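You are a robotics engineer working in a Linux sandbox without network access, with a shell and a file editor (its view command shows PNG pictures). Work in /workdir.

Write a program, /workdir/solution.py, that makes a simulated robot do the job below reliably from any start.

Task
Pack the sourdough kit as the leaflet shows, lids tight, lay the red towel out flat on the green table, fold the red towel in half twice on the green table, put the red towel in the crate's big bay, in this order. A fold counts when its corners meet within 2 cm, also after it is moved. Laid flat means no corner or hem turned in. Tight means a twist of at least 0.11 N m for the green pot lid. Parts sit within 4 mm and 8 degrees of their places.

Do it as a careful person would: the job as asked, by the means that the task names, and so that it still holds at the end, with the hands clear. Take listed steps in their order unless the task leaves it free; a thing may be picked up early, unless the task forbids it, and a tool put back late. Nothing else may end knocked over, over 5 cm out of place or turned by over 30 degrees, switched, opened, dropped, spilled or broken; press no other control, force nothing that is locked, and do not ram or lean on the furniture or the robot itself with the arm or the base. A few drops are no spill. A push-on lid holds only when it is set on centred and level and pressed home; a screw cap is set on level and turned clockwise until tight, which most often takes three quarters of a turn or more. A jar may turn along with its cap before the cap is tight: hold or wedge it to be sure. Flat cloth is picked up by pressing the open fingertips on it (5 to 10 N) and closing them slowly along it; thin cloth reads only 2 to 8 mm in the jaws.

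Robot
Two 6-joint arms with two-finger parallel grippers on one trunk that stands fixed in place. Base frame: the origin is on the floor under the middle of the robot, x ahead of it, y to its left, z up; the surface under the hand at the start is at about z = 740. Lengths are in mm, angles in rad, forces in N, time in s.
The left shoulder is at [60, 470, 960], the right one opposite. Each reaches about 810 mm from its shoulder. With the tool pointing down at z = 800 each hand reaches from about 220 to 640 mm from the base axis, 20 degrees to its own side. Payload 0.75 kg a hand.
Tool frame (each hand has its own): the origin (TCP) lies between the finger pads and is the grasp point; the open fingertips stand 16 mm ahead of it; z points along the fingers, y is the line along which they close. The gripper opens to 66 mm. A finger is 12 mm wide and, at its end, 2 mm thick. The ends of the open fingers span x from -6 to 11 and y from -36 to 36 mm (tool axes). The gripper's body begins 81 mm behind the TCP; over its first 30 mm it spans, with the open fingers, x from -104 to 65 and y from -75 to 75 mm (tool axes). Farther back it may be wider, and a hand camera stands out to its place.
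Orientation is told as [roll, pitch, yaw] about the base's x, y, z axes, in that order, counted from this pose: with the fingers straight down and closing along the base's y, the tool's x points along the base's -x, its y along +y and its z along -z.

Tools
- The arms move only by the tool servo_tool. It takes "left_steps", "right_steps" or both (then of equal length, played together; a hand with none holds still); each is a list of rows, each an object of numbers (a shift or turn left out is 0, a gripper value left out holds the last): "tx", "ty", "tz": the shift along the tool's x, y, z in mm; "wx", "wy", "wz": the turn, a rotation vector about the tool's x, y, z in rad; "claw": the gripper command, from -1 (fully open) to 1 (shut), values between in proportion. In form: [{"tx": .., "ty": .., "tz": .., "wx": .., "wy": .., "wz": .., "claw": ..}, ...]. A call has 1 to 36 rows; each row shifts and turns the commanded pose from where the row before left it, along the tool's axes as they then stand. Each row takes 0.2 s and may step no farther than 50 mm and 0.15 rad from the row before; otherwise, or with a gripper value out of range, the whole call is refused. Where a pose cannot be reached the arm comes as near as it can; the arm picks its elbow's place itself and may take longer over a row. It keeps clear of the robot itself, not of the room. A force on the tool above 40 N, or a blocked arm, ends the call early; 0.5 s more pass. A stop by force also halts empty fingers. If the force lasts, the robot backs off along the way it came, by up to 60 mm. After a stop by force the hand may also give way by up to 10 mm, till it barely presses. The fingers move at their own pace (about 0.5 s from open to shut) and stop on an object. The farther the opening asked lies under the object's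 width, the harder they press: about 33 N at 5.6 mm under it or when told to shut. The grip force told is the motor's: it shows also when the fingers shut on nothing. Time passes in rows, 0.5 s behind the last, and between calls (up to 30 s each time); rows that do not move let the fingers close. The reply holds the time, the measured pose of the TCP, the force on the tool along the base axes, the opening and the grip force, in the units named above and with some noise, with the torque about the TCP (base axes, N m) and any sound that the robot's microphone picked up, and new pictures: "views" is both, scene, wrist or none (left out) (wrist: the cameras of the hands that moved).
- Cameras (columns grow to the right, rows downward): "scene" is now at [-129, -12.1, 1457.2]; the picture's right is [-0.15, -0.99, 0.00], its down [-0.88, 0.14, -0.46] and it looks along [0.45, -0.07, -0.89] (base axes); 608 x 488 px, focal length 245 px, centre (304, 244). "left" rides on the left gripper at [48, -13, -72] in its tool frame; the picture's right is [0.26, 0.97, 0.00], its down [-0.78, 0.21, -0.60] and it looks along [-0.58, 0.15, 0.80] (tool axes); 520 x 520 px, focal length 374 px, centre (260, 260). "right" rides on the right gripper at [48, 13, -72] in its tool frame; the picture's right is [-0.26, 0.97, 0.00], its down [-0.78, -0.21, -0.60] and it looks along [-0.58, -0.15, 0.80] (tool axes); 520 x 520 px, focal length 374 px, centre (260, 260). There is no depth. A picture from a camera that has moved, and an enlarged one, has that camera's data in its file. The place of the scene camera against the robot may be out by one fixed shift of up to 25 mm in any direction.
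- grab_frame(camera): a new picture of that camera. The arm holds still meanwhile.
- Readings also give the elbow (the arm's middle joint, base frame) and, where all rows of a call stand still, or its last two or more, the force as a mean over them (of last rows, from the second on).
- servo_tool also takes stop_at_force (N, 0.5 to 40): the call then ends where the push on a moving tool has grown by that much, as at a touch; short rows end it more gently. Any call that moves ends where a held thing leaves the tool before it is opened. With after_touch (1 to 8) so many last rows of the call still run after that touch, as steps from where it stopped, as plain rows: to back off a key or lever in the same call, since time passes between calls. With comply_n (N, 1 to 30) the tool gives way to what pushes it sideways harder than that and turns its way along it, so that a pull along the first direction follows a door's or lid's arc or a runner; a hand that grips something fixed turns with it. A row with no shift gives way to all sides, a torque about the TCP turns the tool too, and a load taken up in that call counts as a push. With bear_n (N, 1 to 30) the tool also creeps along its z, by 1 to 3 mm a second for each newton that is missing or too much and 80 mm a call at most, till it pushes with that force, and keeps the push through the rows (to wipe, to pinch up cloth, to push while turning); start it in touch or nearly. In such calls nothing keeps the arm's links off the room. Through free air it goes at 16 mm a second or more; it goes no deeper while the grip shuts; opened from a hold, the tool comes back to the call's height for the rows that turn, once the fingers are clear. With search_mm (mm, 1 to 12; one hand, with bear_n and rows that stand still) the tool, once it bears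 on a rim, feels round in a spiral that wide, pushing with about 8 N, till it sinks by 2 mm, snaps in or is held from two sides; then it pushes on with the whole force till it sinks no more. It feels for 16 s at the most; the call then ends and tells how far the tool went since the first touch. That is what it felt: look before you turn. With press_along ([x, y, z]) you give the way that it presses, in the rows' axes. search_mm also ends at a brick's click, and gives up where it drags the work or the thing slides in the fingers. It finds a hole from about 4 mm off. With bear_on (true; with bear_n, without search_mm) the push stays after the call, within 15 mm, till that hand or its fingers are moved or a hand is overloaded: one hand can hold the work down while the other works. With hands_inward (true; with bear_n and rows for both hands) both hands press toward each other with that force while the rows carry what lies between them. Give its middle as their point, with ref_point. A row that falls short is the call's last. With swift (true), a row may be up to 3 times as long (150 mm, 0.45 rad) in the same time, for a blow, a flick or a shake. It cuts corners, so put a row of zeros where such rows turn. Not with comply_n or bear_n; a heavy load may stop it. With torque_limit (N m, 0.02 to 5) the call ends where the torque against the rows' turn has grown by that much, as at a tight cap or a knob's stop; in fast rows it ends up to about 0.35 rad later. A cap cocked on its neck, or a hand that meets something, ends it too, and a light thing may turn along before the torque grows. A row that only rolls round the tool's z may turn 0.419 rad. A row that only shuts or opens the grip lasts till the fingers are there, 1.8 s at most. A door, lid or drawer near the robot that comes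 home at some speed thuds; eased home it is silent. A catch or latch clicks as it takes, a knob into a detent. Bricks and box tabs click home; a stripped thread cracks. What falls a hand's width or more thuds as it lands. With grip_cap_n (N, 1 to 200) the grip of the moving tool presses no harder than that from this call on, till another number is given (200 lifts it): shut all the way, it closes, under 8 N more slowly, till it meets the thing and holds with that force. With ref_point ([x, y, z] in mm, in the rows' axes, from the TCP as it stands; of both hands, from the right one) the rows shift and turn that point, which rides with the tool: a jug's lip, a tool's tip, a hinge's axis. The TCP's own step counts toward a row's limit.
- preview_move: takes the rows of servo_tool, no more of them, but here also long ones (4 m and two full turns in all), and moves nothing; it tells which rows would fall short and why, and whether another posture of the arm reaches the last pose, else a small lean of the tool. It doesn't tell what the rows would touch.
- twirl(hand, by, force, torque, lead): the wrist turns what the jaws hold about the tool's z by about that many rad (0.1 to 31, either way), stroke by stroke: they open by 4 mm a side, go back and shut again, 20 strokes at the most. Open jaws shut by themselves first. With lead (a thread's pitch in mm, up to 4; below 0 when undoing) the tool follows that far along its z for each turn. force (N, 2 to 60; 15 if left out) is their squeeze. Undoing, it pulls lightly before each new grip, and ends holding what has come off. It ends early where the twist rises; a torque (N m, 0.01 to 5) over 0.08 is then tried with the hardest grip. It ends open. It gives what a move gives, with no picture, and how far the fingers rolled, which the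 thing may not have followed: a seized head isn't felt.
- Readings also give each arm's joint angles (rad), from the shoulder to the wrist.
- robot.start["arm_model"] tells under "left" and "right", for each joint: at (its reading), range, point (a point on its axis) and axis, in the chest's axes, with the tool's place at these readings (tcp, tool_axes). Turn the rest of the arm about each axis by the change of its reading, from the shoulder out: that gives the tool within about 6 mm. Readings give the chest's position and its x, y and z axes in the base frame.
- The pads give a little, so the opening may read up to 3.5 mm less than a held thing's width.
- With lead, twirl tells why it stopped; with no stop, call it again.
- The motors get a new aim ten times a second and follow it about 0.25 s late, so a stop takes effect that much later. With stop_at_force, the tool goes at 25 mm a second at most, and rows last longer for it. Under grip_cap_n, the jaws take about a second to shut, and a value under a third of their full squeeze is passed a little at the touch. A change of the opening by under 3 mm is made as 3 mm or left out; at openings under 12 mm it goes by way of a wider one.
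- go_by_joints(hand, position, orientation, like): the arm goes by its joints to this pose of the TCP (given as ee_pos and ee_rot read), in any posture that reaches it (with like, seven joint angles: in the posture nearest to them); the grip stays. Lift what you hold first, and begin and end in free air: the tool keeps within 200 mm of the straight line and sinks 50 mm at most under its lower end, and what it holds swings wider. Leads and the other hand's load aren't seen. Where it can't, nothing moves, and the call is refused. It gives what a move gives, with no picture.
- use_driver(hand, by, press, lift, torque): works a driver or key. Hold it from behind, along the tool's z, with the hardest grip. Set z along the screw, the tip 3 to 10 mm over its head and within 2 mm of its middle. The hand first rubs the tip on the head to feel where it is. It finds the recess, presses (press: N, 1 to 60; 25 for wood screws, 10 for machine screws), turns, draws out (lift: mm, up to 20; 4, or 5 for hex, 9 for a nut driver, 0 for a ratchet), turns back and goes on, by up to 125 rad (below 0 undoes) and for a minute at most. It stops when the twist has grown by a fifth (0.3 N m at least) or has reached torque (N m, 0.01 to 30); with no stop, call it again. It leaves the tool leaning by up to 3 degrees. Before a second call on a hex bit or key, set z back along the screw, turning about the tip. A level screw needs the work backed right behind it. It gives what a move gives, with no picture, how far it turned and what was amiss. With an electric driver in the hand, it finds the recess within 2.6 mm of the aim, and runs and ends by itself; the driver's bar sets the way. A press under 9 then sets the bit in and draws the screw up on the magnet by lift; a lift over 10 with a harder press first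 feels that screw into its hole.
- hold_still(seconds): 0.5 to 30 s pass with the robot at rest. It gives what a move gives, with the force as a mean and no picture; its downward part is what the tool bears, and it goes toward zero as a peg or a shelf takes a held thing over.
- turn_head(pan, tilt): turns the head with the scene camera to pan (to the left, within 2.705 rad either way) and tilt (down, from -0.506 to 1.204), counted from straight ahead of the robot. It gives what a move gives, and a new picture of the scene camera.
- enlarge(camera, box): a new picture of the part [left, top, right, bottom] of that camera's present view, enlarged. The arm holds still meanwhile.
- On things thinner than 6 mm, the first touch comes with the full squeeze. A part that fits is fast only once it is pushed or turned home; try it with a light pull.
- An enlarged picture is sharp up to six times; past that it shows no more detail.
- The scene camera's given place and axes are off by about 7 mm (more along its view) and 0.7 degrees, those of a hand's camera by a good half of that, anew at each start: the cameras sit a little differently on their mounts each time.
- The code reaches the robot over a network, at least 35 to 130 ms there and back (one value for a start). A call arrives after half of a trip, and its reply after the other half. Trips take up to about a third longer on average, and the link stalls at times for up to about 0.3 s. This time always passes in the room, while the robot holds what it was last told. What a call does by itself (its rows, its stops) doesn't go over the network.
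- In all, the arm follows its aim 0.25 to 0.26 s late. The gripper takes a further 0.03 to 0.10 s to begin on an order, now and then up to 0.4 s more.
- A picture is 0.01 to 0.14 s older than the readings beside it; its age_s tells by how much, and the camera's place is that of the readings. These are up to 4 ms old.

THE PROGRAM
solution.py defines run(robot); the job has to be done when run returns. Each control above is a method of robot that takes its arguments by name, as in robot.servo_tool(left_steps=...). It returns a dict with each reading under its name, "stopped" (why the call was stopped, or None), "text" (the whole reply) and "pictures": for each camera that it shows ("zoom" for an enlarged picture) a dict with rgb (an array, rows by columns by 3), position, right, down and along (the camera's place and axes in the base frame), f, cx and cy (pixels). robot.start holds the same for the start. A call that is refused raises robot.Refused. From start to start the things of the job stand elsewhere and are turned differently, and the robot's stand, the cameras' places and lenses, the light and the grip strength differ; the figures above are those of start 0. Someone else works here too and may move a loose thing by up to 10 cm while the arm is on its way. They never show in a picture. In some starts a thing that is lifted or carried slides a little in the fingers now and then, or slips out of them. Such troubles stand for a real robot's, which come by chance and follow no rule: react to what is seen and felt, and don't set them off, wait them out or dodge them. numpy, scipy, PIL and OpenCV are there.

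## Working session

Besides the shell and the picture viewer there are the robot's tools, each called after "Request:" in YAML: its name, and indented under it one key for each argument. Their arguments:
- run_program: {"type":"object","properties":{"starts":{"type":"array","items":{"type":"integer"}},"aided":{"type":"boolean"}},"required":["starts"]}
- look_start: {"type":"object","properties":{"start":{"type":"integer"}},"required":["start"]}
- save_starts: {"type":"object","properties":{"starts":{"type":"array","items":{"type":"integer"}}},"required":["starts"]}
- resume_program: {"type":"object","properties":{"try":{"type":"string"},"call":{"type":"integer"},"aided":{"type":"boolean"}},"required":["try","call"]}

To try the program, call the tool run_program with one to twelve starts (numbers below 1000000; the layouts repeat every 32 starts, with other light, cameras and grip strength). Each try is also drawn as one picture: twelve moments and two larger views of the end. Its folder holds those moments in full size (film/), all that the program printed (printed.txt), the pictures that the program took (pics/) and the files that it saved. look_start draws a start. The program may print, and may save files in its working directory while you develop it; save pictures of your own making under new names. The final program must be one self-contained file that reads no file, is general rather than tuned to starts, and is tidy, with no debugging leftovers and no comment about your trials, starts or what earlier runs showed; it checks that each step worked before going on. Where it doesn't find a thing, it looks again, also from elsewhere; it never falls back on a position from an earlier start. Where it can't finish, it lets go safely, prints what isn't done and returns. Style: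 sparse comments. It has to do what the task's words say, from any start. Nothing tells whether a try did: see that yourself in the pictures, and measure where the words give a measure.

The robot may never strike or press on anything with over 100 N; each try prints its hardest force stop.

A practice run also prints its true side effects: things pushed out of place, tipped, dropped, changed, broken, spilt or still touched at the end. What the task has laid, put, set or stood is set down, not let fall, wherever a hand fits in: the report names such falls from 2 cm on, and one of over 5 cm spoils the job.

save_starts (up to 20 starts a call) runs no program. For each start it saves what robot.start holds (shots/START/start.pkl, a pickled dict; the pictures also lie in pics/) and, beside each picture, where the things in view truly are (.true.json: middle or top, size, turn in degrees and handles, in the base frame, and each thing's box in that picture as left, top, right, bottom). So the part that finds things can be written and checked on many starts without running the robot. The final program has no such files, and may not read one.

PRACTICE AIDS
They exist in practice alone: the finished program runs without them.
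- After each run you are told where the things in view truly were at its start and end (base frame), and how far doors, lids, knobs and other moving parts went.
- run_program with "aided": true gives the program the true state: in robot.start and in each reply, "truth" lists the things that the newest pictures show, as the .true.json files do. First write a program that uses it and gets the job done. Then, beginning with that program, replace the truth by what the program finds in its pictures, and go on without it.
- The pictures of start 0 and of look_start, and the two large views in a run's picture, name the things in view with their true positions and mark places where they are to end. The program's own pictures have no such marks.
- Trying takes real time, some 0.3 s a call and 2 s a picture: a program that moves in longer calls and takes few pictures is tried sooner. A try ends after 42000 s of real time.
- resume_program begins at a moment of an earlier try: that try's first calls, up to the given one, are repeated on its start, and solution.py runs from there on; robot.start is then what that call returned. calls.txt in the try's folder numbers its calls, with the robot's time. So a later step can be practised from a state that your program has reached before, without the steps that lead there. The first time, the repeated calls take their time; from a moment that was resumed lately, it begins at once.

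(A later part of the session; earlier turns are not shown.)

```bash
cd /workdir && cat dev/t57.py | head -20; python3 dev/t57.py '031' | cut -c1-150 | head -60
```

```text
import glob,re,os,sys,numpy as np
np.set_printoptions(precision=0,suppress=True,linewidth=200)
for d in sorted(sum([glob.glob('runs/%s_start*'%p) for p in sys.argv[1:]],[])):
    f=d+'/out.txt'
    if not os.path.exists(f): continue
    last=None; look=None; order=None
    for l in open(f):
        if ' look ' in l: look=l
        if ' pinch ' in l: pin=l
        if 'CLOTH' not in l: continue
        tag=l.split('CLOTH')[1].split('[[')[0].strip(); C=np.array(eval(l[l.index('[['):l.index(']]')+2]),float)
        if np.ptp(C,axis=0).max()>75 or (last is not None and np.abs(C-last).max()<2): continue
        last=C; a=np.radians(-15); o=C.mean(0); extra=''
        if not tag:
            Q=np.array(eval(look[look.index('[['):look.index(']]')+2]),float); v=Q[2]-Q[3]+Q[1]-Q[0]; a=np.arctan2(v[1],v[0]); o=np.r_[Q[3],0]; extra=look.split('look')[1].split('[[')[0]
        R=np.array([[np.cos(a),np.sin(a)],[-np.sin(a),np.cos(a)]]); P=(C-o)[:,:2]@R.T
        print(d[5:],l.split()[0],'%-6s'%tag,'along',P[:,0],'lat',P[:,1],'z',C[:,2]-740,'max %.0f'%np.linalg.norm(C[:,None]-C,axis=2).max(),'top',l.split(']]')[1].split()[1],extra)
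031_start34 1097 lifted along [ 20.  -2. -10.  -9.] lat [-9. -4.  3. 10.] z [63. 57. 57. 60.] max 35 top 998.0 
031_start34 1101 hung   along [ 23.   0. -11. -13.] lat [ 2. -8. -2.  9.] z [22. 15. 13. 22.] max 37 top 955.0 
031_start34 1103 laid   along [  8.   6.  -2. -12.] lat [11. -6. -8.  2.] z [4. 1. 1. 1.] max 23 top 772.0 
031_start34 1108        along [183. 187. 178. 166.] lat [25.  7.  4. 13.] z [4. 1. 1. 1.] max 22 top 767.0  area 0.257 flaw 19.6 [169.1 206.8 194.5 19
031_start34 1117        along [185. 189. 181. 168.] lat [27.  8.  6. 14.] z [4. 2. 1. 1.] max 22 top 767.0  area 0.256 flaw 18.8 [169.2 207.7 192.8 19
031_start34 1124 ploughed along [ 1.  0.  2. -3.] lat [13. -6. -8.  1.] z [8. 3. 1. 1.] max 22 top 771.0 
031_start34 1130 ploughed along [  6.   7.   0. -13.] lat [11. -6. -7.  2.] z [5. 2. 1. 1.] max 21 top 767.0 
031_start34 1135        along [184. 188. 181. 168.] lat [26.  8.  6. 14.] z [2. 1. 1. 1.] max 21 top 767.0  area 0.255 flaw 18.6 [170.2 206.7 191.6 19
031_start34 1177 hung   along [ 18.   5.   5. -27.] lat [16. -4. -6. -5.] z [23. 18. 12. 34.] max 51 top 954.0 
031_start34 1179 laid   along [  4.  11.  13. -28.] lat [ 14.  -1.  -2. -10.] z [9. 7. 6. 6.] max 42 top 775.0 
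031_start34 1190        along [197. 202. 205. 163.] lat [12. -2. -4.  5.] z [8. 7. 6. 6.] max 43 top 776.0  area 0.259 flaw 19.5 [185.9 196.1 177.8 20
031_start34 1199        along [197. 208. 209. 166.] lat [13. -2. -4.  6.] z [8. 7. 6. 6.] max 44 top 776.0  area 0.257 flaw 17.4 [184.9 192.7 177.7 20
031_start34 1206 ploughed along [  0.   6.  11. -17.] lat [11. -3. -3. -4.] z [18.  7.  6.  8.] max 28 top 776.0 
031_start34 1212 ploughed along [ -3.  10.  14. -22.] lat [ 2. -0.  0. -2.] z [ 6. 11.  9.  7.] max 37 top 776.0 
031_start34 1217        along [184. 198. 200. 164.] lat [ 1. -2. -6.  6.] z [6. 7. 6. 6.] max 38 top 776.0  area 0.253 flaw 18.8 [186.1 194.7 174.7 20
031_start34 1314        along [178. 195. 196. 157.] lat [ 6.  2. -2. 12.] z [6. 7. 6. 6.] max 41 top 777.0  area 0.266 flaw 21.3 [194.1 195.2 181.2 20
031_start44 825 lifted along [-13. -17.  22.   8.] lat [  8.  21. -21.  -7.] z [54. 57. 59. 56.] max 58 top 991.0 
031_start44 829 hung   along [ -8. -32.  30.  10.] lat [-2. -0.  1.  2.] z [11. 19. 19. 14.] max 62 top 951.0 
031_start44 831 laid   along [  6. -32.  14.  12.] lat [-3. -6.  6.  3.] z [1. 1. 7. 1.] max 47 top 766.0 
031_start44 836        along [205. 166. 199. 211.] lat [-3. -8. 18.  3.] z [1. 1. 7. 1.] max 46 top 768.0  area 0.266 flaw 15.0 [178.6 200.1 189.9 204
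031_start44 844        along [209. 170. 202. 215.] lat [-0. -5. 21.  5.] z [1. 1. 7. 1.] max 46 top 768.0  area 0.264 flaw 15.2 [177.5 197.9 189.6 205
031_start44 850 ploughed along [  9. -23.   7.   7.] lat [-5. -9. 15. -1.] z [ 1.  1. 13.  1.] max 40 top 767.0 
031_start44 856 ploughed along [  9. -29.   4.  16.] lat [-5. -9. 15. -1.] z [1. 1. 6. 3.] max 45 top 767.0 
031_start44 861        along [207. 170. 201. 214.] lat [-1. -6. 20.  3.] z [1. 1. 3. 1.] max 45 top 767.0  area 0.262 flaw 15.6 [178.9 199.5 188.  203
031_start48 1057 lifted along [  5.  18. -14.  -9.] lat [ -9. -22.  21.  10.] z [56. 64. 62. 63.] max 53 top 996.0 
031_start48 1062 hung   along [ 17.  19. -25. -10.] lat [-7.  1.  3.  3.] z [15. 23. 18. 23.] max 44 top 952.0 
031_start48 1064 laid   along [ 11.  16. -20.  -8.] lat [-3. -2.  5. -1.] z [2. 2. 1. 3.] max 37 top 770.0 
031_start48 1069        along [192. 192. 161. 174.] lat [-22. -21. -10. -16.] z [3. 5. 1. 3.] max 33 top 772.0  area 0.252 flaw 12.2 [174.1 192.9 188.
031_start48 1077        along [195. 196. 166. 178.] lat [-20. -21.  -9. -14.] z [2. 3. 1. 3.] max 32 top 773.0  area 0.250 flaw 12.8 [174.5 190.8 186.
031_start48 1083 ploughed along [ 3.  3. -6.  1.] lat [-4. -6.  8.  1.] z [2. 7. 1. 4.] max 18 top 773.0 
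031_start48 1089 ploughed along [ 10.  10. -16.  -5.] lat [-4. -2.  4.  2.] z [1. 3. 1. 2.] max 27 top 773.0 
031_start48 1094        along [195. 194. 167. 178.] lat [-20. -19. -12. -16.] z [1. 2. 1. 3.] max 29 top 773.0  area 0.248 flaw 7.9 [180.2 192.6 181.4
031_start48 1134 hung   along [ 20.  25. -28. -17.] lat [ -0.   8. -10.   2.] z [19. 30. 23. 32.] max 57 top 960.0 
031_start48 1136 laid   along [  8.   7.  -6. -10.] lat [-1. -1. -3.  5.] z [ 8. 10.  6.  9.] max 19 top 780.0 
031_start48 1147        along [195. 194. 181. 179.] lat [-22. -20. -11.  -6.] z [11. 12.  6.  9.] max 23 top 760.0  area 0.261 flaw 10.0 [177.5 196.2 
031_start48 1155 ploughed along [ 4.  2. -0. -6.] lat [-5. -7.  5.  6.] z [ 7. 13.  6.  9.] max 15 top 771.0 
031_start48 1161 ploughed along [ 9.  7. -7. -9.] lat [-3. -2.  2.  3.] z [21. 23.  6. 11.] max 22 top 768.0 
031_start48 1166        along [193. 192. 178. 177.] lat [-24. -22. -13.  -9.] z [ 9. 11.  6.  8.] max 22 top 761.0  area 0.258 flaw 12.1 [176.8 196.2 
031_start48 1259        along [194. 190. 178. 178.] lat [-23. -22. -11.  -7.] z [10. 12.  6.  8.] max 23 top 761.0  area 0.267 flaw 12.8 [182.4 194.4 
031_start50 1011 lifted along [ -2. -28.  20.   9.] lat [  7.  20. -17. -10.] z [49. 56. 55. 51.] max 61 top 994.0 
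031_start50 1016 hung   along [-10. -29.  25.  14.] lat [ 2. -3.  0.  0.] z [ 7. 14. 13.  9.] max 54 top 950.0 
031_start50 1018 laid   along [  6. -29.  14.  10.] lat [  2. -10.   7.   2.] z [1. 1. 7. 2.] max 47 top 769.0 
031_start50 1023        along [216. 181. 218. 219.] lat [-14. -27.  -8. -14.] z [1. 1. 9. 2.] max 42 top 770.0  area 0.254 flaw 11.4 [175.8 195.6 186.
031_start50 1032        along [216. 182. 219. 219.] lat [-12. -26.  -6. -12.] z [ 1.  1. 10.  2.] max 43 top 771.0  area 0.251 flaw 11.7 [175.4 196.1 
031_start50 1039 ploughed along [  7. -15.   6.   2.] lat [  2. -11.   8.   2.] z [ 1.  1. 10.  3.] max 30 top 771.0 
031_start50 1045 ploughed along [  7. -26.  11.   9.] lat [  1. -10.   6.   3.] z [1. 1. 9. 2.] max 41 top 771.0 
031_start50 1050        along [216. 184. 218. 219.] lat [-12. -25.  -6. -11.] z [ 1.  1. 10.  2.] max 40 top 771.0  area 0.250 flaw 11.1 [176.8 195.4 
031_start50 1112 hung   along [-16. -14.  22.   8.] lat [ -5. -20.  18.   8.] z [14. 52. 19. 17.] max 62 top 947.0 
031_start50 1114 laid   along [  3. -16.   6.   7.] lat [  9. -17.   5.   3.] z [ 6.  6. 16.  8.] max 32 top 771.0 
031_start50 1125        along [200. 171. 199. 201.] lat [ -9. -21. -16. -19.] z [ 6.  6. 18.  7.] max 32 top 765.0  area 0.265 flaw 5.8 [168.5 207.9 1
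031_start50 1134        along [197. 172. 195. 196.] lat [ -9. -21. -17. -18.] z [ 6.  6. 19.  8.] max 28 top 765.0  area 0.263 flaw 5.6 [167.8 208.6 1
031_start50 1141 ploughed along [ 1. -7.  3.  3.] lat [ 8. -9.  2. -1.] z [ 8.  6. 10.  8.] max 19 top 770.0 
031_start50 1147 ploughed along [  2. -13.   4.   7.] lat [  9. -17.   4.   3.] z [ 6.  6. 18.  7.] max 30 top 765.0 
031_start50 1152        along [196. 169. 198. 197.] lat [-10. -27. -17. -18.] z [ 7.  6. 21.  8.] max 34 top 765.0  area 0.260 flaw 8.3 [167.7 208.7 1
031_start50 1355        along [195. 166. 196. 196.] lat [ -8. -21. -15. -16.] z [ 6.  6. 19.  7.] max 33 top 765.0  area 0.273 flaw 6.3 [176.1 213.6 1
031_start55 922 lifted along [-10. -10.   6.  15.] lat [ 12.   4.  -3. -12.] z [56. 52. 55. 72.] max 38 top 993.0 
031_start55 927 hung   along [-19.  -8.   5.  22.] lat [ 4. -5.  1.  0.] z [22. 12. 13. 31.] max 43 top 952.0 
031_start55 929 laid   along [-23.   8.  12.   3.] lat [ 5. -9. -0.  4.] z [1. 2. 5. 7.] max 36 top 766.0 
031_start55 934        along [187. 217. 222. 214.] lat [ -4. -18. -14.  -9.] z [1. 3. 5. 7.] max 37 top 765.0  area 0.260 flaw 8.4 [177.8 202.6 176.2 
031_start55 942        along [190. 220. 225. 216.] lat [ -0. -16. -11.  -6.] z [1. 3. 5. 9.] max 37 top 766.0  area 0.257 flaw 8.1 [176.3 202.  175.2 
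```

```bash
cd /workdir && wc -l src/*.py && ls runs | tail -20 && ls dev | tr '\n' ' '
```

```text
    95 src/10_geom.py
   397 src/20_view.py
    40 src/30_kin.py
   271 src/40_rig.py
   329 src/50_scene.py
    88 src/55_plan.py
   533 src/60_kit.py
   115 src/70_towel.py
   510 src/75_fold.py
    54 src/90_run.py
  2432 total
028_start25
028_start31
028_start5
029.py
029_start10
030.py
030_start10
031.py
031_start34
031_start35
031_start38
031_start39
031_start41
031_start44
031_start48
031_start49
031_start50
031_start53
031_start55
031_start61
70_towel_021.py 75_fold_026.py an1.py base0.py cal_1.pkl cal_11.pkl col0.py crate0.py crate1.py dbg.py err0.pkl err5.pkl fin0.py geo0.py h1.py h2.py h3.py h4.py holds.pkl ident.py kin0.py kmock.py lib.py mock.py packed.pkl plan_pic.py replay.py src_027 src_028 src_030b state.py t1.py t10.py t11.py t12.py t13.py t14.py t15.py t16.py t17.py t18.py t19.py t2.py t20.py t21.py t22.py t23.py t24.py t25.py t26.py t27.py t28.py t29.py t3.py t30.py t31.py t32.py t33.py t34.py t35.py t36.py t37.py t38.py t4.py t40.py t41.py t42.py t43.py t44.py t45.py t46.py t47.py t48.py t49.py t5.py t50.py t51.py t52.py t53.py t54.py t55.py t56.py t57.py t58.py t59.py t6.py t60.py t7.py t8.py t9.py tl.py tm.py vis0.py vv.py x1.py x10.py x11.py x2.py x2_028.py x3.py x4.py x5.py x6.py x7.py x8.py x9.py 
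```

```bash
cd /workdir && cat src/75_fold.py | head -520
```

```text
# ---------------------------------------------------------------- handling the towel

GAPE = 50.0
ONE_LAYER, TWO_LAYERS = 0.8, 4.0  # the least widths of fresh pinches
Grasp = collections.namedtuple('Grasp', 'point way play')  # the fingers close along way, give or take play degrees


def tip_grasp(tip):
    """A pinch with the outer fingertip just inside the tip; at a true corner it closes across the long hem."""
    if tip.hem is None:
        return Grasp(tip.point - (GAPE / 2 + 10) * tip.out, -tip.out, 40 if tip.angle < 75 * DEG else 90)
    side = -np.sqrt(2) * tip.out - tip.hem
    way = unit(side + 0.18 * tip.hem)
    return Grasp(tip.point + 14 * tip.hem + 6 * side + GAPE / 2 * way, way, 20)


def limb(arm, T):
    """Points of the hand and the forearm."""
    q = arm.joints(T)
    elbow = arm.shoulder + spin(q[0] * Z) @ spin(q[1] * Y) @ UPPER
    core = np.vstack([np.linspace(carry(T, -110 * Z), wrist(T), 4), np.linspace(wrist(T), elbow, 10)])
    return np.vstack([carry(T, hand_points(GAPE))] + [core + 35 * way for way in (X, Y, Z, -X, -Y, -Z)])


class Hands:
    """Pinches, carries and lets go of cloth."""

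    def __init__(self, rig, scene):
        self.rig, self.scene = rig, scene
        self.holding = []  # the latest last

    def span(self):
        return norm(self.holding[0].tip - self.holding[-1].tip)

    def move(self, *legs, speed=210.0, rest=0):
        arrived = self.rig.go(*legs, speed=speed, rest=rest, touching=len(legs[0]) > 1)
        log('  moved', arrived, [(arm.side, arm.miss(T), arm.width, int(180 - tilt(T) / DEG), self.rig.reply[arm.side + '_ft_force']) for arm, T in legs[-1].items()])  #DBG
        if not arrived:
            self.jaws(self.holding, [0])
        if any(arm.width < ONE_LAYER for arm in self.holding):
            raise Trouble('the towel slipped out of the fingers')
        if not arrived:
            self.rig.go(legs[-1], speed=speed / 2)

    def jaws(self, arms, widths, shifts=None):
        """Takes the fingers through the widths, briskly if the hands shift meanwhile; tells whether they got to the end."""
        rows = {arm: [{'claw': float(1 - 2 * width / OPEN)} for width in widths] for arm in arms}
        for arm, shift in (shifts or {}).items():
            path = [shifted(arm.aim, (k + 1) / len(widths) * shift) for k in range(len(widths))]
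            for row, step in zip(rows[arm], arm.rows(path)):
                row.update(step)
        return self.rig.play(rows)

    def bear(self, poses, force):
        self.rig.follow({arm: arm.path(shifted(T, 8 * Z), 90) + arm.path(arm.pressing(force, T), 70, shifted(T, 8 * Z))
                         for arm, T in poses.items()}, touching=True)

    def approach(self, poses, gape):
        self.jaws(poses, [gape])
        Relief(self.scene, 'towel').travel({arm: shifted(T, 40 * Z) for arm, T in poses.items()}, 0)

    def level(self):
        """Touches the table with each fingertip, to learn at which roll both bear alike."""
        relief, poses, heights = Relief(self.scene), {}, []
        for arm in self.rig.arms:
            spots = [pose([x, arm.sign * y, TABLE], downward(-arm.sign * 60 * DEG)) @ pose(-TIP)
                     for x in range(350, 540, 30) for y in range(120, 440, 30) if abs(arm.sign * y - self.scene.table.foot[1]) < 540]
            poses[arm] = min(spots, key=lambda T: relief.cost(arm, shifted(T, Z), hand_points(OPEN)))
        self.jaws(poses, [OPEN])
        relief.travel({arm: shifted(T, 20 * Z) for arm, T in poses.items()}, 0)
        for side in (1, -1):
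            tip = TIP + side * (OPEN / 2 + 2) * Y
            self.bear({arm: T @ pose(tip, spin(side * 3 * DEG * X)) @ pose(-tip) for arm, T in poses.items()}, 9)
            heights.append([carry(arm.tool, tip)[2] for arm in poses])
        for arm, roll in zip(poses, np.subtract(*heights) / (OPEN + 4)):
            log('level', arm.side, '%.2f' % (roll / DEG), heights, arm.tip)  #DBG
            arm.correct_roll(roll * (abs(roll) < 1.5 * DEG))
        self.withdraw(poses, [130 * Z])

    def gather(self, poses, ways, gape, force):
        """The outer fingertips gather the cloth along the ways, or with no way both do, slowly."""
        shut = {arm: shifted(T, gape / 2 * ways[arm]) for arm, T in poses.items()}
        for _ in range(3):
            shifts = {arm: gape / 2 * ways[arm] for arm in poses if ways[arm].any()}
            self.bear({arm: shifted(T, -shifts.get(arm, 0)) for arm, T in shut.items()}, force)
            if self.jaws(poses, np.linspace(gape, 0, 2 + int(gape / (5 if shifts else 9)))[1:], shifts):
                break
            gape = max(arm.width for arm in poses)
        else:
            self.jaws(poses, [0])
        for arm, T in shut.items(): log('pinch', arm.side, carry(T, TIP), 'lean %.0f' % (180 - tilt(T) / DEG), arm.miss(T), arm.width, gape, force)  #DBG
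        return shut

    def pinch(self, poses, ways, gape=GAPE, doubled=None):
        """Tells whether all hands caught cloth. The hand doubled must catch two layers, which takes a firmer push."""
        shut = self.gather(poses, ways, gape, 18 if doubled else 9)
        for force in (22, 25):
            if doubled and doubled.width < TWO_LAYERS:
                self.jaws([doubled], np.linspace(12, gape, 4))
                self.gather({doubled: poses[doubled]}, ways, gape, force)
        caught = all(arm.width > (0.8 * TWO_LAYERS if arm is doubled else ONE_LAYER) for arm in poses)
        self.rig.go({arm: shifted(T, 12 * Z) for arm, T in shut.items()}, speed=50)
        self.holding += poses
        return caught

    def smooth_out(self, poses, ways, gape=GAPE):
        """Opens the fingers while they bear down, the outer ones against the ways, which spreads the pleats again."""
        self.bear(poses, 6)
        self.jaws(poses, np.linspace(12, gape, 6), {arm: -(gape / 2 + 4) * way for arm, way in ways.items()})
        log('  smoothed', [(arm.side, arm.miss(T), arm.width) for arm, T in poses.items()])  #DBG
        self.withdraw(poses)

    def slip_off(self, way, by=18):
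        """The leading fingers open a little, and the others tip the pleat over that way."""
        self.jaws(self.holding, (12, 16, 16), {arm: 5 * way for arm in self.holding})
        self.withdraw(self.holding, (9 * Z, by * way + 10 * Z, by * way + 45 * Z))

    def plough(self, arm, start, end):
        """Draws the shut fingertips over the ground."""
        self.rig.go({arm: shifted(start, 35 * Z)})
        self.bear({arm: start}, 3)
        self.rig.follow({arm: arm.path(arm.pressing(3, end), 35, arm.aim)}, touching=True)
        log('  ploughed', arm.side, carry(start, TIP), carry(end, TIP), arm.miss(end), self.rig.reply[arm.side + '_ft_force']); snap(self.rig, 'ploughed', [arm.side])  #DBG
        back = 7 * unit(carry(start, TIP) - carry(end, TIP))
        self.rig.go({arm: shifted(end, back + 3 * Z)}, {arm: shifted(end, back + 40 * Z)})

    def let_go(self, arms):
        """Lowers what these hands hold, and opens them there."""
        relief, goals = Relief(self.scene, 'towel'), {}
        for arm in set(arms) & set(self.holding):
            room = -relief.depths(carry(arm.tool, hand_points(GAPE)))[2]
            if room > 30:
                goals[arm] = reaching(arm, arm.tip - (room - 15) * Z, arm.tool[:3, :3])
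        if goals:
            self.rig.go(goals)
        self.jaws(arms, [GAPE])
        self.withdraw(arms)

    def withdraw(self, arms, steps=(20 * Z,)):
        self.holding = [arm for arm in self.holding if arm not in arms]
        legs = [{arm: shifted(arm.tool, step) for arm in arms} for step in steps]
        self.rig.go(*legs, {arm: T @ pose(-40 * Z) for arm, T in legs[-1].items()}, speed=130)
        self.rig.park(arms)

    def recover(self):
        """Takes away the hands that hold nothing."""
        self.holding = [arm for arm in self.holding if arm.width > ONE_LAYER]
        empty = [arm for arm in self.rig.arms if arm not in self.holding]
        if empty:
            self.let_go(empty)


class Drape:
    """The towel as both hands hold it on a line, with cloth that long hanging from them.

    The line is given by its middle and by the bearing across it, away from the robot."""

    def __init__(self, hands, length, edge=0, doubled=None):
        self.hands, self.arms, self.doubled = hands, hands.rig.arms, doubled
        self.length, self.drop, self.edge = length, length + 12, edge
        self.middle = self.angle = self.span = None

    def poses(self, middle, angle, wider=0):
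        along = heading(angle + np.pi / 2)
        return {arm: self.hand(arm, middle + arm.sign * (self.span / 2 + wider) * along, middle, angle) for arm in self.arms}

    def hand(self, arm, point, middle, angle):
        """Close together the hands lean apart, the far-reaching one more. Low down the fingertips stay level."""
        lean = np.interp(self.span, (170, 290), (1, 0)) * (26 - arm.sign * np.clip(middle[1] / 20, -9, 9))
        yaw = angle - arm.sign * np.pi / 2
        R = spin(5 * DEG * self.edge * heading(angle - np.pi / 2)) @ downward(yaw, lean * DEG)
        if point[2] > TABLE + 45:
            return reaching(arm, point, R)
        return reaching(arm, point, R, 0, yaw + np.pi * (np.cos(yaw - arm.radial(point)) < 0), 0.88)

    def ways(self):
        return {arm: self.edge * heading(self.angle) for arm in self.arms}

    def approach(self, left, right):
        self.middle, self.span = np.r_[(left + right)[:2] / 2, TABLE + 2], max(norm(left - right), 130)
        self.angle = bearing(np.cross(left - right, Z))
        self.hands.approach(self.poses(self.middle + 30 * Z, self.angle, 30 * (self.span < 250)), GAPE)

    def pick_up(self):
        poses, ways = self.poses(self.middle, self.angle), self.ways()
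        self.hands.move({arm: shifted(T, 35 * Z) for arm, T in poses.items()}, speed=120)
        held = self.hands.pinch(poses, ways, GAPE, self.doubled)
        left, right = (carry(poses[arm], TIP) + GAPE / 2 * ways[arm] for arm in self.arms)
        self.middle, self.span = (left + right) / 2 + 12 * Z, norm(left - right)
        if held:
            self.span *= 1.022
            self.sweep(self.middle, self.angle, *[(0.3 * z * self.edge, z) for z in (70, self.drop + 40)])
        else:
            self.smooth_out()
        return held

    def sweep(self, origin, angle, *offsets, speed=150, rest=0):
        """Takes the line through places given by how far they lie behind and above the origin."""
        legs = []
        for behind, above in offsets:
            middle = origin + behind * heading(angle) + above * Z
            count = int(max(norm(middle - self.middle) / (0.2 * speed), abs(angle - self.angle) / 0.09)) + 2
            legs += list(map(self.poses, np.linspace(self.middle, middle, count), np.linspace(self.angle, angle, count)))[1:]
            self.middle, self.angle = middle, angle
        self.hands.move(*legs, speed=240, rest=rest)

    def comb(self):
        """Draws the hanging cloth over the edge of the plate, so that all its hems curl away from the robot."""
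        drop, back = self.drop, 10 * np.sqrt(self.drop - 25)
        snap(self.hands.rig, 'lifted')  #DBG
        self.sweep(np.array([PLATE[0], 0, PLATE[1]]), 0, (50, drop - 55), (-back, drop - 50), (20 - back, drop + 15), (90, drop + 15))

    def lay(self, end, angle, lead, edge=NEAR):
        """Lays the cloth down toward the end, where that edge is to be.

        It lands too far off by lead and is drawn up low over the ground, which makes all its layers taut."""
        drop = self.drop
        landing = [(drop - 22, drop + 55), (drop, drop + 40), (drop, drop + 7), (drop - 55, drop - 25),
                   (.45 * drop - 5, .63 * drop), (.18 * drop - 5, .33 * drop), (10, 24), (-2, 8), (-lead, 7)]
        landing = np.add(landing, (lead, 0)) * (edge, 1)
        self.sweep(end, angle, landing[0])
        self.sweep(end, angle, *landing[1:3], speed=100, rest=2)
        snap(self.hands.rig, 'hung')  #DBG
        self.sweep(end, angle, *landing[3:], speed=120)
        snap(self.hands.rig, 'laid')  #DBG

    def smooth_out(self):
        self.span -= 4
        self.hands.smooth_out(self.poses(np.r_[self.middle[:2], TABLE + 2], self.angle), self.ways())


class Sheet(Drape):
    """The open towel, held by the corners of its near or its far edge. Far out the hands lean off the leaflet."""

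    def hand(self, arm, point, middle, angle):
        yaw = angle + arm.sign * self.edge * 45 * DEG
        return reaching(arm, point, downward(yaw), np.interp(point[0], (430, 520), (0, 22)), yaw if self.edge == FAR else None)

    def ways(self):
        return {arm: self.edge * heading(self.angle - arm.sign * self.edge * 45 * DEG) for arm in self.arms}


class Folder:
    """Works in a lane of the table to the left of the crate; its origin is the middle of the flat towel's near hem."""

    def __init__(self, rig, scene):
        self.rig, self.scene, self.hands = rig, scene, Hands(rig, scene)

    @property
    def origin(self):
        crate = carry(self.scene.crate.T, CRATE_CORNERS)[:, 1].max()
        return np.array([max(self.scene.table.foot[0] - 340, 268), np.clip(crate + 245, 30, 120), TABLE])

    def picture(self):
        lane = self.origin + [[-25, -400, 0], [-25, 400, 0], [480, 0, 0]]
        return self.rig.overview(np.vstack([lane, GRID[self.scene.towel > 0]]), 1040)

    def look(self, height=2):
        return Outline(self.picture(), TABLE + height)

    def pinching(self, arm, grasp, relief):
        """The cost and the tool pose of the best way to make that pinch."""
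        others = [cKDTree(limb(other, other.tool)) for other in self.hands.holding if other is not arm]
        options = []
        for half, off in itertools.product((-90, 90), range(-grasp.play, grasp.play + 1, 10)):
            yaw = bearing(grasp.way) + (half + off) * DEG
            for least in (0, 14, 28):
                T = reaching(arm, grasp.point, downward(yaw), least, yaw)
                cost = relief.cost(arm, shifted(T, 6 * Z), hand_points(GAPE), 35) / 3 + abs(off) + (180 - tilt(T) / DEG) / 2
                cramped = any(arm.strain(shifted(T, side * OPEN / 2 * T[:3, 1] - 12 * Z)) > 0.95 for side in (1, -1))
                if cost < np.inf and not cramped and all(other.query(limb(arm, T))[0].min() > 20 for other in others):
                    options.append((cost + 15 * abs(wrap(yaw - arm.radial(grasp.point))), T))
                    break
        return min(options, key=first, default=(np.inf, None))

    def pinch(self, plan):
        """Pinches the towel where plan(outline) says, farther in after each miss."""
        relief = Relief(self.scene, 'towel')
        for gape in (GAPE, GAPE + 8, OPEN):
            poses, ways = {}, {}
            for arm, grasp in plan(self.look()).items():
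                point = grasp.point + 0.7 * (gape - GAPE) * grasp.way
                cost, poses[arm] = self.pinching(arm, grasp._replace(point=point), relief)
                if cost == np.inf:
                    raise Trouble('the towel cannot be reached')
                ways[arm] = poses[arm][:3, 1] * np.sign(poses[arm][:3, 1] @ grasp.way)
            self.hands.approach(poses, gape)
            if self.hands.pinch(poses, ways, gape):
                return
            self.hands.let_go(poses)
        raise Trouble('the fingers miss the towel')

    def first_grip(self, outline):
        """The handiest tip."""
        relief = Relief(self.scene, 'towel')
        tips = sorted(outline.tips, key=lambda tip: tip.angle)[:3]
        tips += [outline.extreme(way)._replace(angle=np.pi, hem=None) for way in (Y, -Y, -X)]
        tips += [Tip(outline.points.mean(0) - 35 * X, -X, 2 * np.pi, None)]
        _, arm, tip = min(((self.pinching(arm, tip_grasp(tip), relief)[0] / 3 + tip.angle / DEG + 30 * (tip.hem is None)
                            + 100 * (tip.point[0] < 265), arm, tip) for arm in self.rig.arms for tip in tips), key=first)
        return {arm: tip_grasp(tip)}

    def regrip(self, outline):
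        """A hand takes the trailing corner on its side: the free hand, or else the one with the older grip.

        Where the towel hangs by a diagonal, that hand holds on toward which the corner's long hem runs."""
        holding = self.hands.holding
        arm, keeper = sorted(self.rig.arms, key=lambda arm: arm is holding[-1])
        if arm in holding:
            if outline.lies_open():
                return self.hands.let_go(self.rig.arms)
            if self.hands.span() > LONG:
                hems = {arm: outline.trailing(arm).hem for arm in (arm, keeper)}
                arm = next((arm for arm, hem in hems.items() if hem is not None and hem[1] * arm.sign < 0), arm)
            self.hands.let_go([arm])
            if outline.area < 0.38:
                return
        self.pinch(lambda outline: {arm: tip_grasp(outline.trailing(arm))})

    def hanging(self, x, ys, z, least=0):
        return {arm: reaching(arm, np.array([x, y, TABLE + max(z, 15)]), downward(-arm.sign * 50 * DEG), least)
                for arm, y in ys.items()}

    def stretch(self):
        """Moves the hands apart till the towel holds them back; returns their places across the lane."""
        middle, span = self.origin[1], max(self.hands.span(), 200)
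        while span < 520:
            self.hands.move(self.hanging(430, {arm: middle + arm.sign * span / 2 for arm in self.rig.arms}, 420))
            if self.hands.span() < span - 8:
                break
            span += 20
        log('span', span, self.hands.span())  #DBG
        return {arm: middle + arm.sign * (self.hands.span() / 2 + 1) for arm in self.rig.arms}

    def hanging_length(self):
        outline, top = self.look(), self.hands.holding[0].tip
        eye, lowest = outline.view.eye, outline.extreme(-X).point
        bottom = eye + (lowest - eye) * (top[0] - 8 - eye[0]) / (lowest[0] - eye[0])
        log('length', top[2] - bottom[2], top)  #DBG
        return np.clip(top[2] - bottom[2], 150, 490)

    def trail(self):
        """Lets the towel hang and draws it away over the table, so that its lowest part trails toward the robot."""
        holding, self.scene.towel[:] = self.hands.holding, 0
        top = max(arm.tip[2] for arm in holding) + 60
        self.hands.move({arm: reaching(arm, np.r_[arm.tip[:2], top], arm.tool[:3, :3]) for arm in holding})
        if len(holding) == 1:
            lanes = [{holding[0]: holding[0].sign * y} for y in (70, 0, 0, 40, 130)]
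            self.hands.move(self.hanging(390, lanes.pop(0), 540), rest=3)
        else:
            lanes = [self.stretch()] * 4
        length = self.hanging_length()
        self.hands.move(self.hanging(232, lanes[0], length + 35), rest=3)
        self.hands.move(*[self.hanging(x, ys, length + z, 24)
                          for (x, z), ys in zip(((240, 15), (410, -65), (583, -290)), lanes[1:])], speed=160)

    def lift(self, drape, plan, height=2):
        """Lifts the towel by the two points that plan(outline, deeper) gives, farther in after each miss."""
        for deeper in (0, 2, 4, 6):
            outline = self.look(height)
            drape.approach(*plan(outline, deeper))
            if outline.has_moved(self.picture()):
                log('MOVED')  #DBG
                self.rig.park()
            elif drape.pick_up():
                return drape
        raise Trouble('the fingers miss the towel')

    def spread(self, outline, held, edge):
        """Lifts the towel by the corners of one edge and lays it out so that they form that or the other edge."""
        def plan(outline, deeper):
            left, right = (tip.point for tip in outline.ends(held))
            along = (26 + deeper) * unit(left - right)
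            return np.array([left - along, right + along]) + held * np.cross(along, Z)

        depth = SHORT if held == edge else np.clip(outline.sides[1::2].max(), SHORT - 50, SHORT)
        drape = self.lift(Sheet(self.hands, depth - 44, held), plan)
        if edge == NEAR:
            drape.comb()
        drape.lay(self.origin + (44 if edge == NEAR else depth - 44) * X, 0, 5, edge)
        if held == edge:
            drape.smooth_out()
        else:
            self.hands.slip_off(-edge * X)

    def iron(self, outline, corners, height=2):
        """Strokes flat a corner for each hand: the inner fingertip pins the cloth, the outer one skims over it."""
        relief, poses, ways = Relief(self.scene, 'towel'), {}, {}
        for arm, corner in zip(self.rig.arms, outline.corners[corners]):
            way = unit(outline.corners.mean(0) - corner)
            inside = np.clip(norm(outline.points - corner, axis=1).min() + 44, 56, 90)
            cost, T = self.pinching(arm, Grasp(corner + (inside - 35) * way, way, 30), relief)
            if cost < np.inf and all(norm(gap(T, other)[:3]) > 220 for other in poses.values()):
                ways[arm] = way = unit(T[:3, 1] * (T[:3, 1] @ way))
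                poses[arm] = pose(corner + inside * way, spin(3 * DEG * np.cross(Z, way)) @ T[:3, :3]) @ pose(-TIP)
        if poses:
            self.hands.approach(poses, 0)
            self.hands.smooth_out(poses, ways, 62)
        return self.look(height)

    def neaten(self, outline):
        """Lays the open towel out toward and away from the robot in turn; tells whether it got flat.

        A corner that ironing does not bring out is tucked under, so the towel is then turned over."""
        corners, turned = {NEAR: [3, 0], FAR: [2, 1]}, 0
        for landed in (NEAR, FAR) * 4:
            if not outline.is_whole(landed) or outline.measures(LONG, SHORT, 22):
                outline = self.iron(outline, corners[landed])
            if outline.is_whole(landed) and outline.measures(LONG, SHORT, 22):
                outline = self.iron(outline, corners[-landed])
            turned = 0 if outline.is_whole(landed) else turned + 1
            log('NEATEN', landed, outline.is_whole(landed), outline.is_whole(-landed), outline.is_flat())  #DBG
            held = -landed if turned else landed
            if outline.is_flat() or turned > 2 or outline.area < 0.55 or outline.hem(held)[0] < 0.73 * LONG:
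                break
            self.spread(outline, held, landed)
            outline = self.look()
        return outline.is_flat()

    def flatten(self, deadline):
        while self.rig.reply['time_s'] < deadline:
            try:
                outline = self.look()
                if self.hands.holding:
                    self.regrip(outline)
                elif outline.lies_open() and self.neaten(outline):
                    return
                else:
                    self.pinch(self.first_grip)
            except Trouble as trouble:
                log('TROUBLE', trouble)  #DBG
                self.hands.recover()
                if not self.hands.holding:
                    self.scene.survey()
            while self.hands.holding:
                try:
                    self.trail()
                    break
                except Trouble as trouble:
                    log('TROUBLE', trouble)  #DBG
                    self.hands.let_go(sorted(self.hands.holding, key=lambda arm: arm.width)[:1])
        raise Trouble('the towel does not lie flat')

    def halve(self, drape, sides, margins, spine, angle, lead):
        """Lifts the towel by the middles of two sides, so that both halves hang, and lays them down together."""
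        def plan(outline, deeper):
            left, right = outline.middles()[sides]
            along = unit(left - right)
            return np.array([left - (margins[0] + deeper) * along, right + margins[1] * along]) + 2.5 * np.cross(along, Z)

        self.lift(drape, plan, 3).comb()
        drape.lay(spine + GAPE / 2 * heading(angle), angle, lead)
        self.hands.slip_off(-heading(angle))
        return self.look(4)

    def square(self, outline, angle, ground=TABLE, wall=np.inf):
        """Pushes the four layers back to a common line at either edge of the far left corner."""
        axes = spin(angle * Z)
        points = outline.view.onto(outline.view.project(outline.points), ground) @ axes
        far, left, _ = points[norm(outline.points - outline.corners[2], axis=1) < 75].max(0, initial=-np.inf)
        if far == -np.inf:
            raise Trouble('a corner of the folded towel is turned in')
        arm = min(self.rig.arms, key=lambda arm: norm(outline.corners[2] - arm.shoulder))
        yaw = angle - arm.sign * np.pi / 2

        def at(x, y, roll=0):
            return reaching(arm, axes @ (x, y, ground), spin(-roll * DEG * axes[:, 1]) @ downward(yaw), 0, yaw, 0.5)

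        far = min(far, wall - 5)
        start = at(min(far + 9, wall - 7), left - 24, 20)
        self.hands.approach({arm: start}, 0)
        self.hands.plough(arm, start, at(far - 23, left - 24))
        self.hands.plough(arm, at(far - 38, left + 13), at(far - 38, left - 9))
        self.rig.park()
        return self.look(ground - TABLE + 8)

    def fold_lengthwise(self):
        """Leaves the doubled towel aslant, so that each hand reaches the middle of one long side."""
        x = max(self.origin[0] + 65, 355)
        drape = Drape(self.hands, (SHORT - GAPE) / 2)
        outline = self.halve(drape, [3, 1], (18, 18), np.array([x, 1.3 * x - 376, TABLE]), 25 * DEG, 15)
        outline = self.iron(outline, [2, 1], 4)
        log('fold1', np.int32(outline.stripe_depths(*outline.corners[[1, 2]])))  #DBG
        if not outline.measures(LONG, SHORT / 2 - 2, 15):
            raise Trouble('the first fold is uneven')

    def fold_across(self):
        drape, angle = Drape(self.hands, (LONG - GAPE) / 2, doubled=self.rig.left), -15 * DEG
        outline = self.halve(drape, [2, 0], (24, 12), np.array([max(self.origin[0] + 15, 310), 145, TABLE]), angle, 40)
        if not self.square(self.iron(outline, [2], 8), angle).measures(SHORT / 2 - 5, LONG / 2 - 10, 28):
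            raise Trouble('the second fold is uneven')

    def stow(self):
        """Takes the folded towel by the pleat of its last fold and draws it into the bay over the far wall."""
        def plan(outline, deeper):
            left, right = outline.corners[[3, 0]]
            along = unit(left - right)
            return np.array([left - 26 * along, right + 16 * along]) + deeper * np.cross(along, Z)

        crate = self.scene.crate
        angle = bearing(crate.T[:3, 0])
        drape = self.lift(Drape(self.hands, (LONG - GAPE) / 2 - 4, NEAR), plan, 10)
        drape.lay(carry(crate.T, Crate.BAY - (76, 8, 0)), angle, 40)
        self.hands.slip_off(-heading(angle), 12)
        self.scene.survey()
        wall = carry(crate.T, Crate.BAY) @ crate.T[:3, 0] + 118
        outline = self.square(self.iron(self.look(10), [2], 12), bearing(crate.T[:3, 0]), TABLE + Crate.FLOOR, wall)
        inside = (np.abs(carry(inverse(crate.T), outline.points) - Crate.BAY) < 135).all()
        if not inside or not outline.measures(SHORT / 2 - 8, LONG / 2 - 18, 38):
            raise Trouble('the towel does not lie folded in the bay')
```

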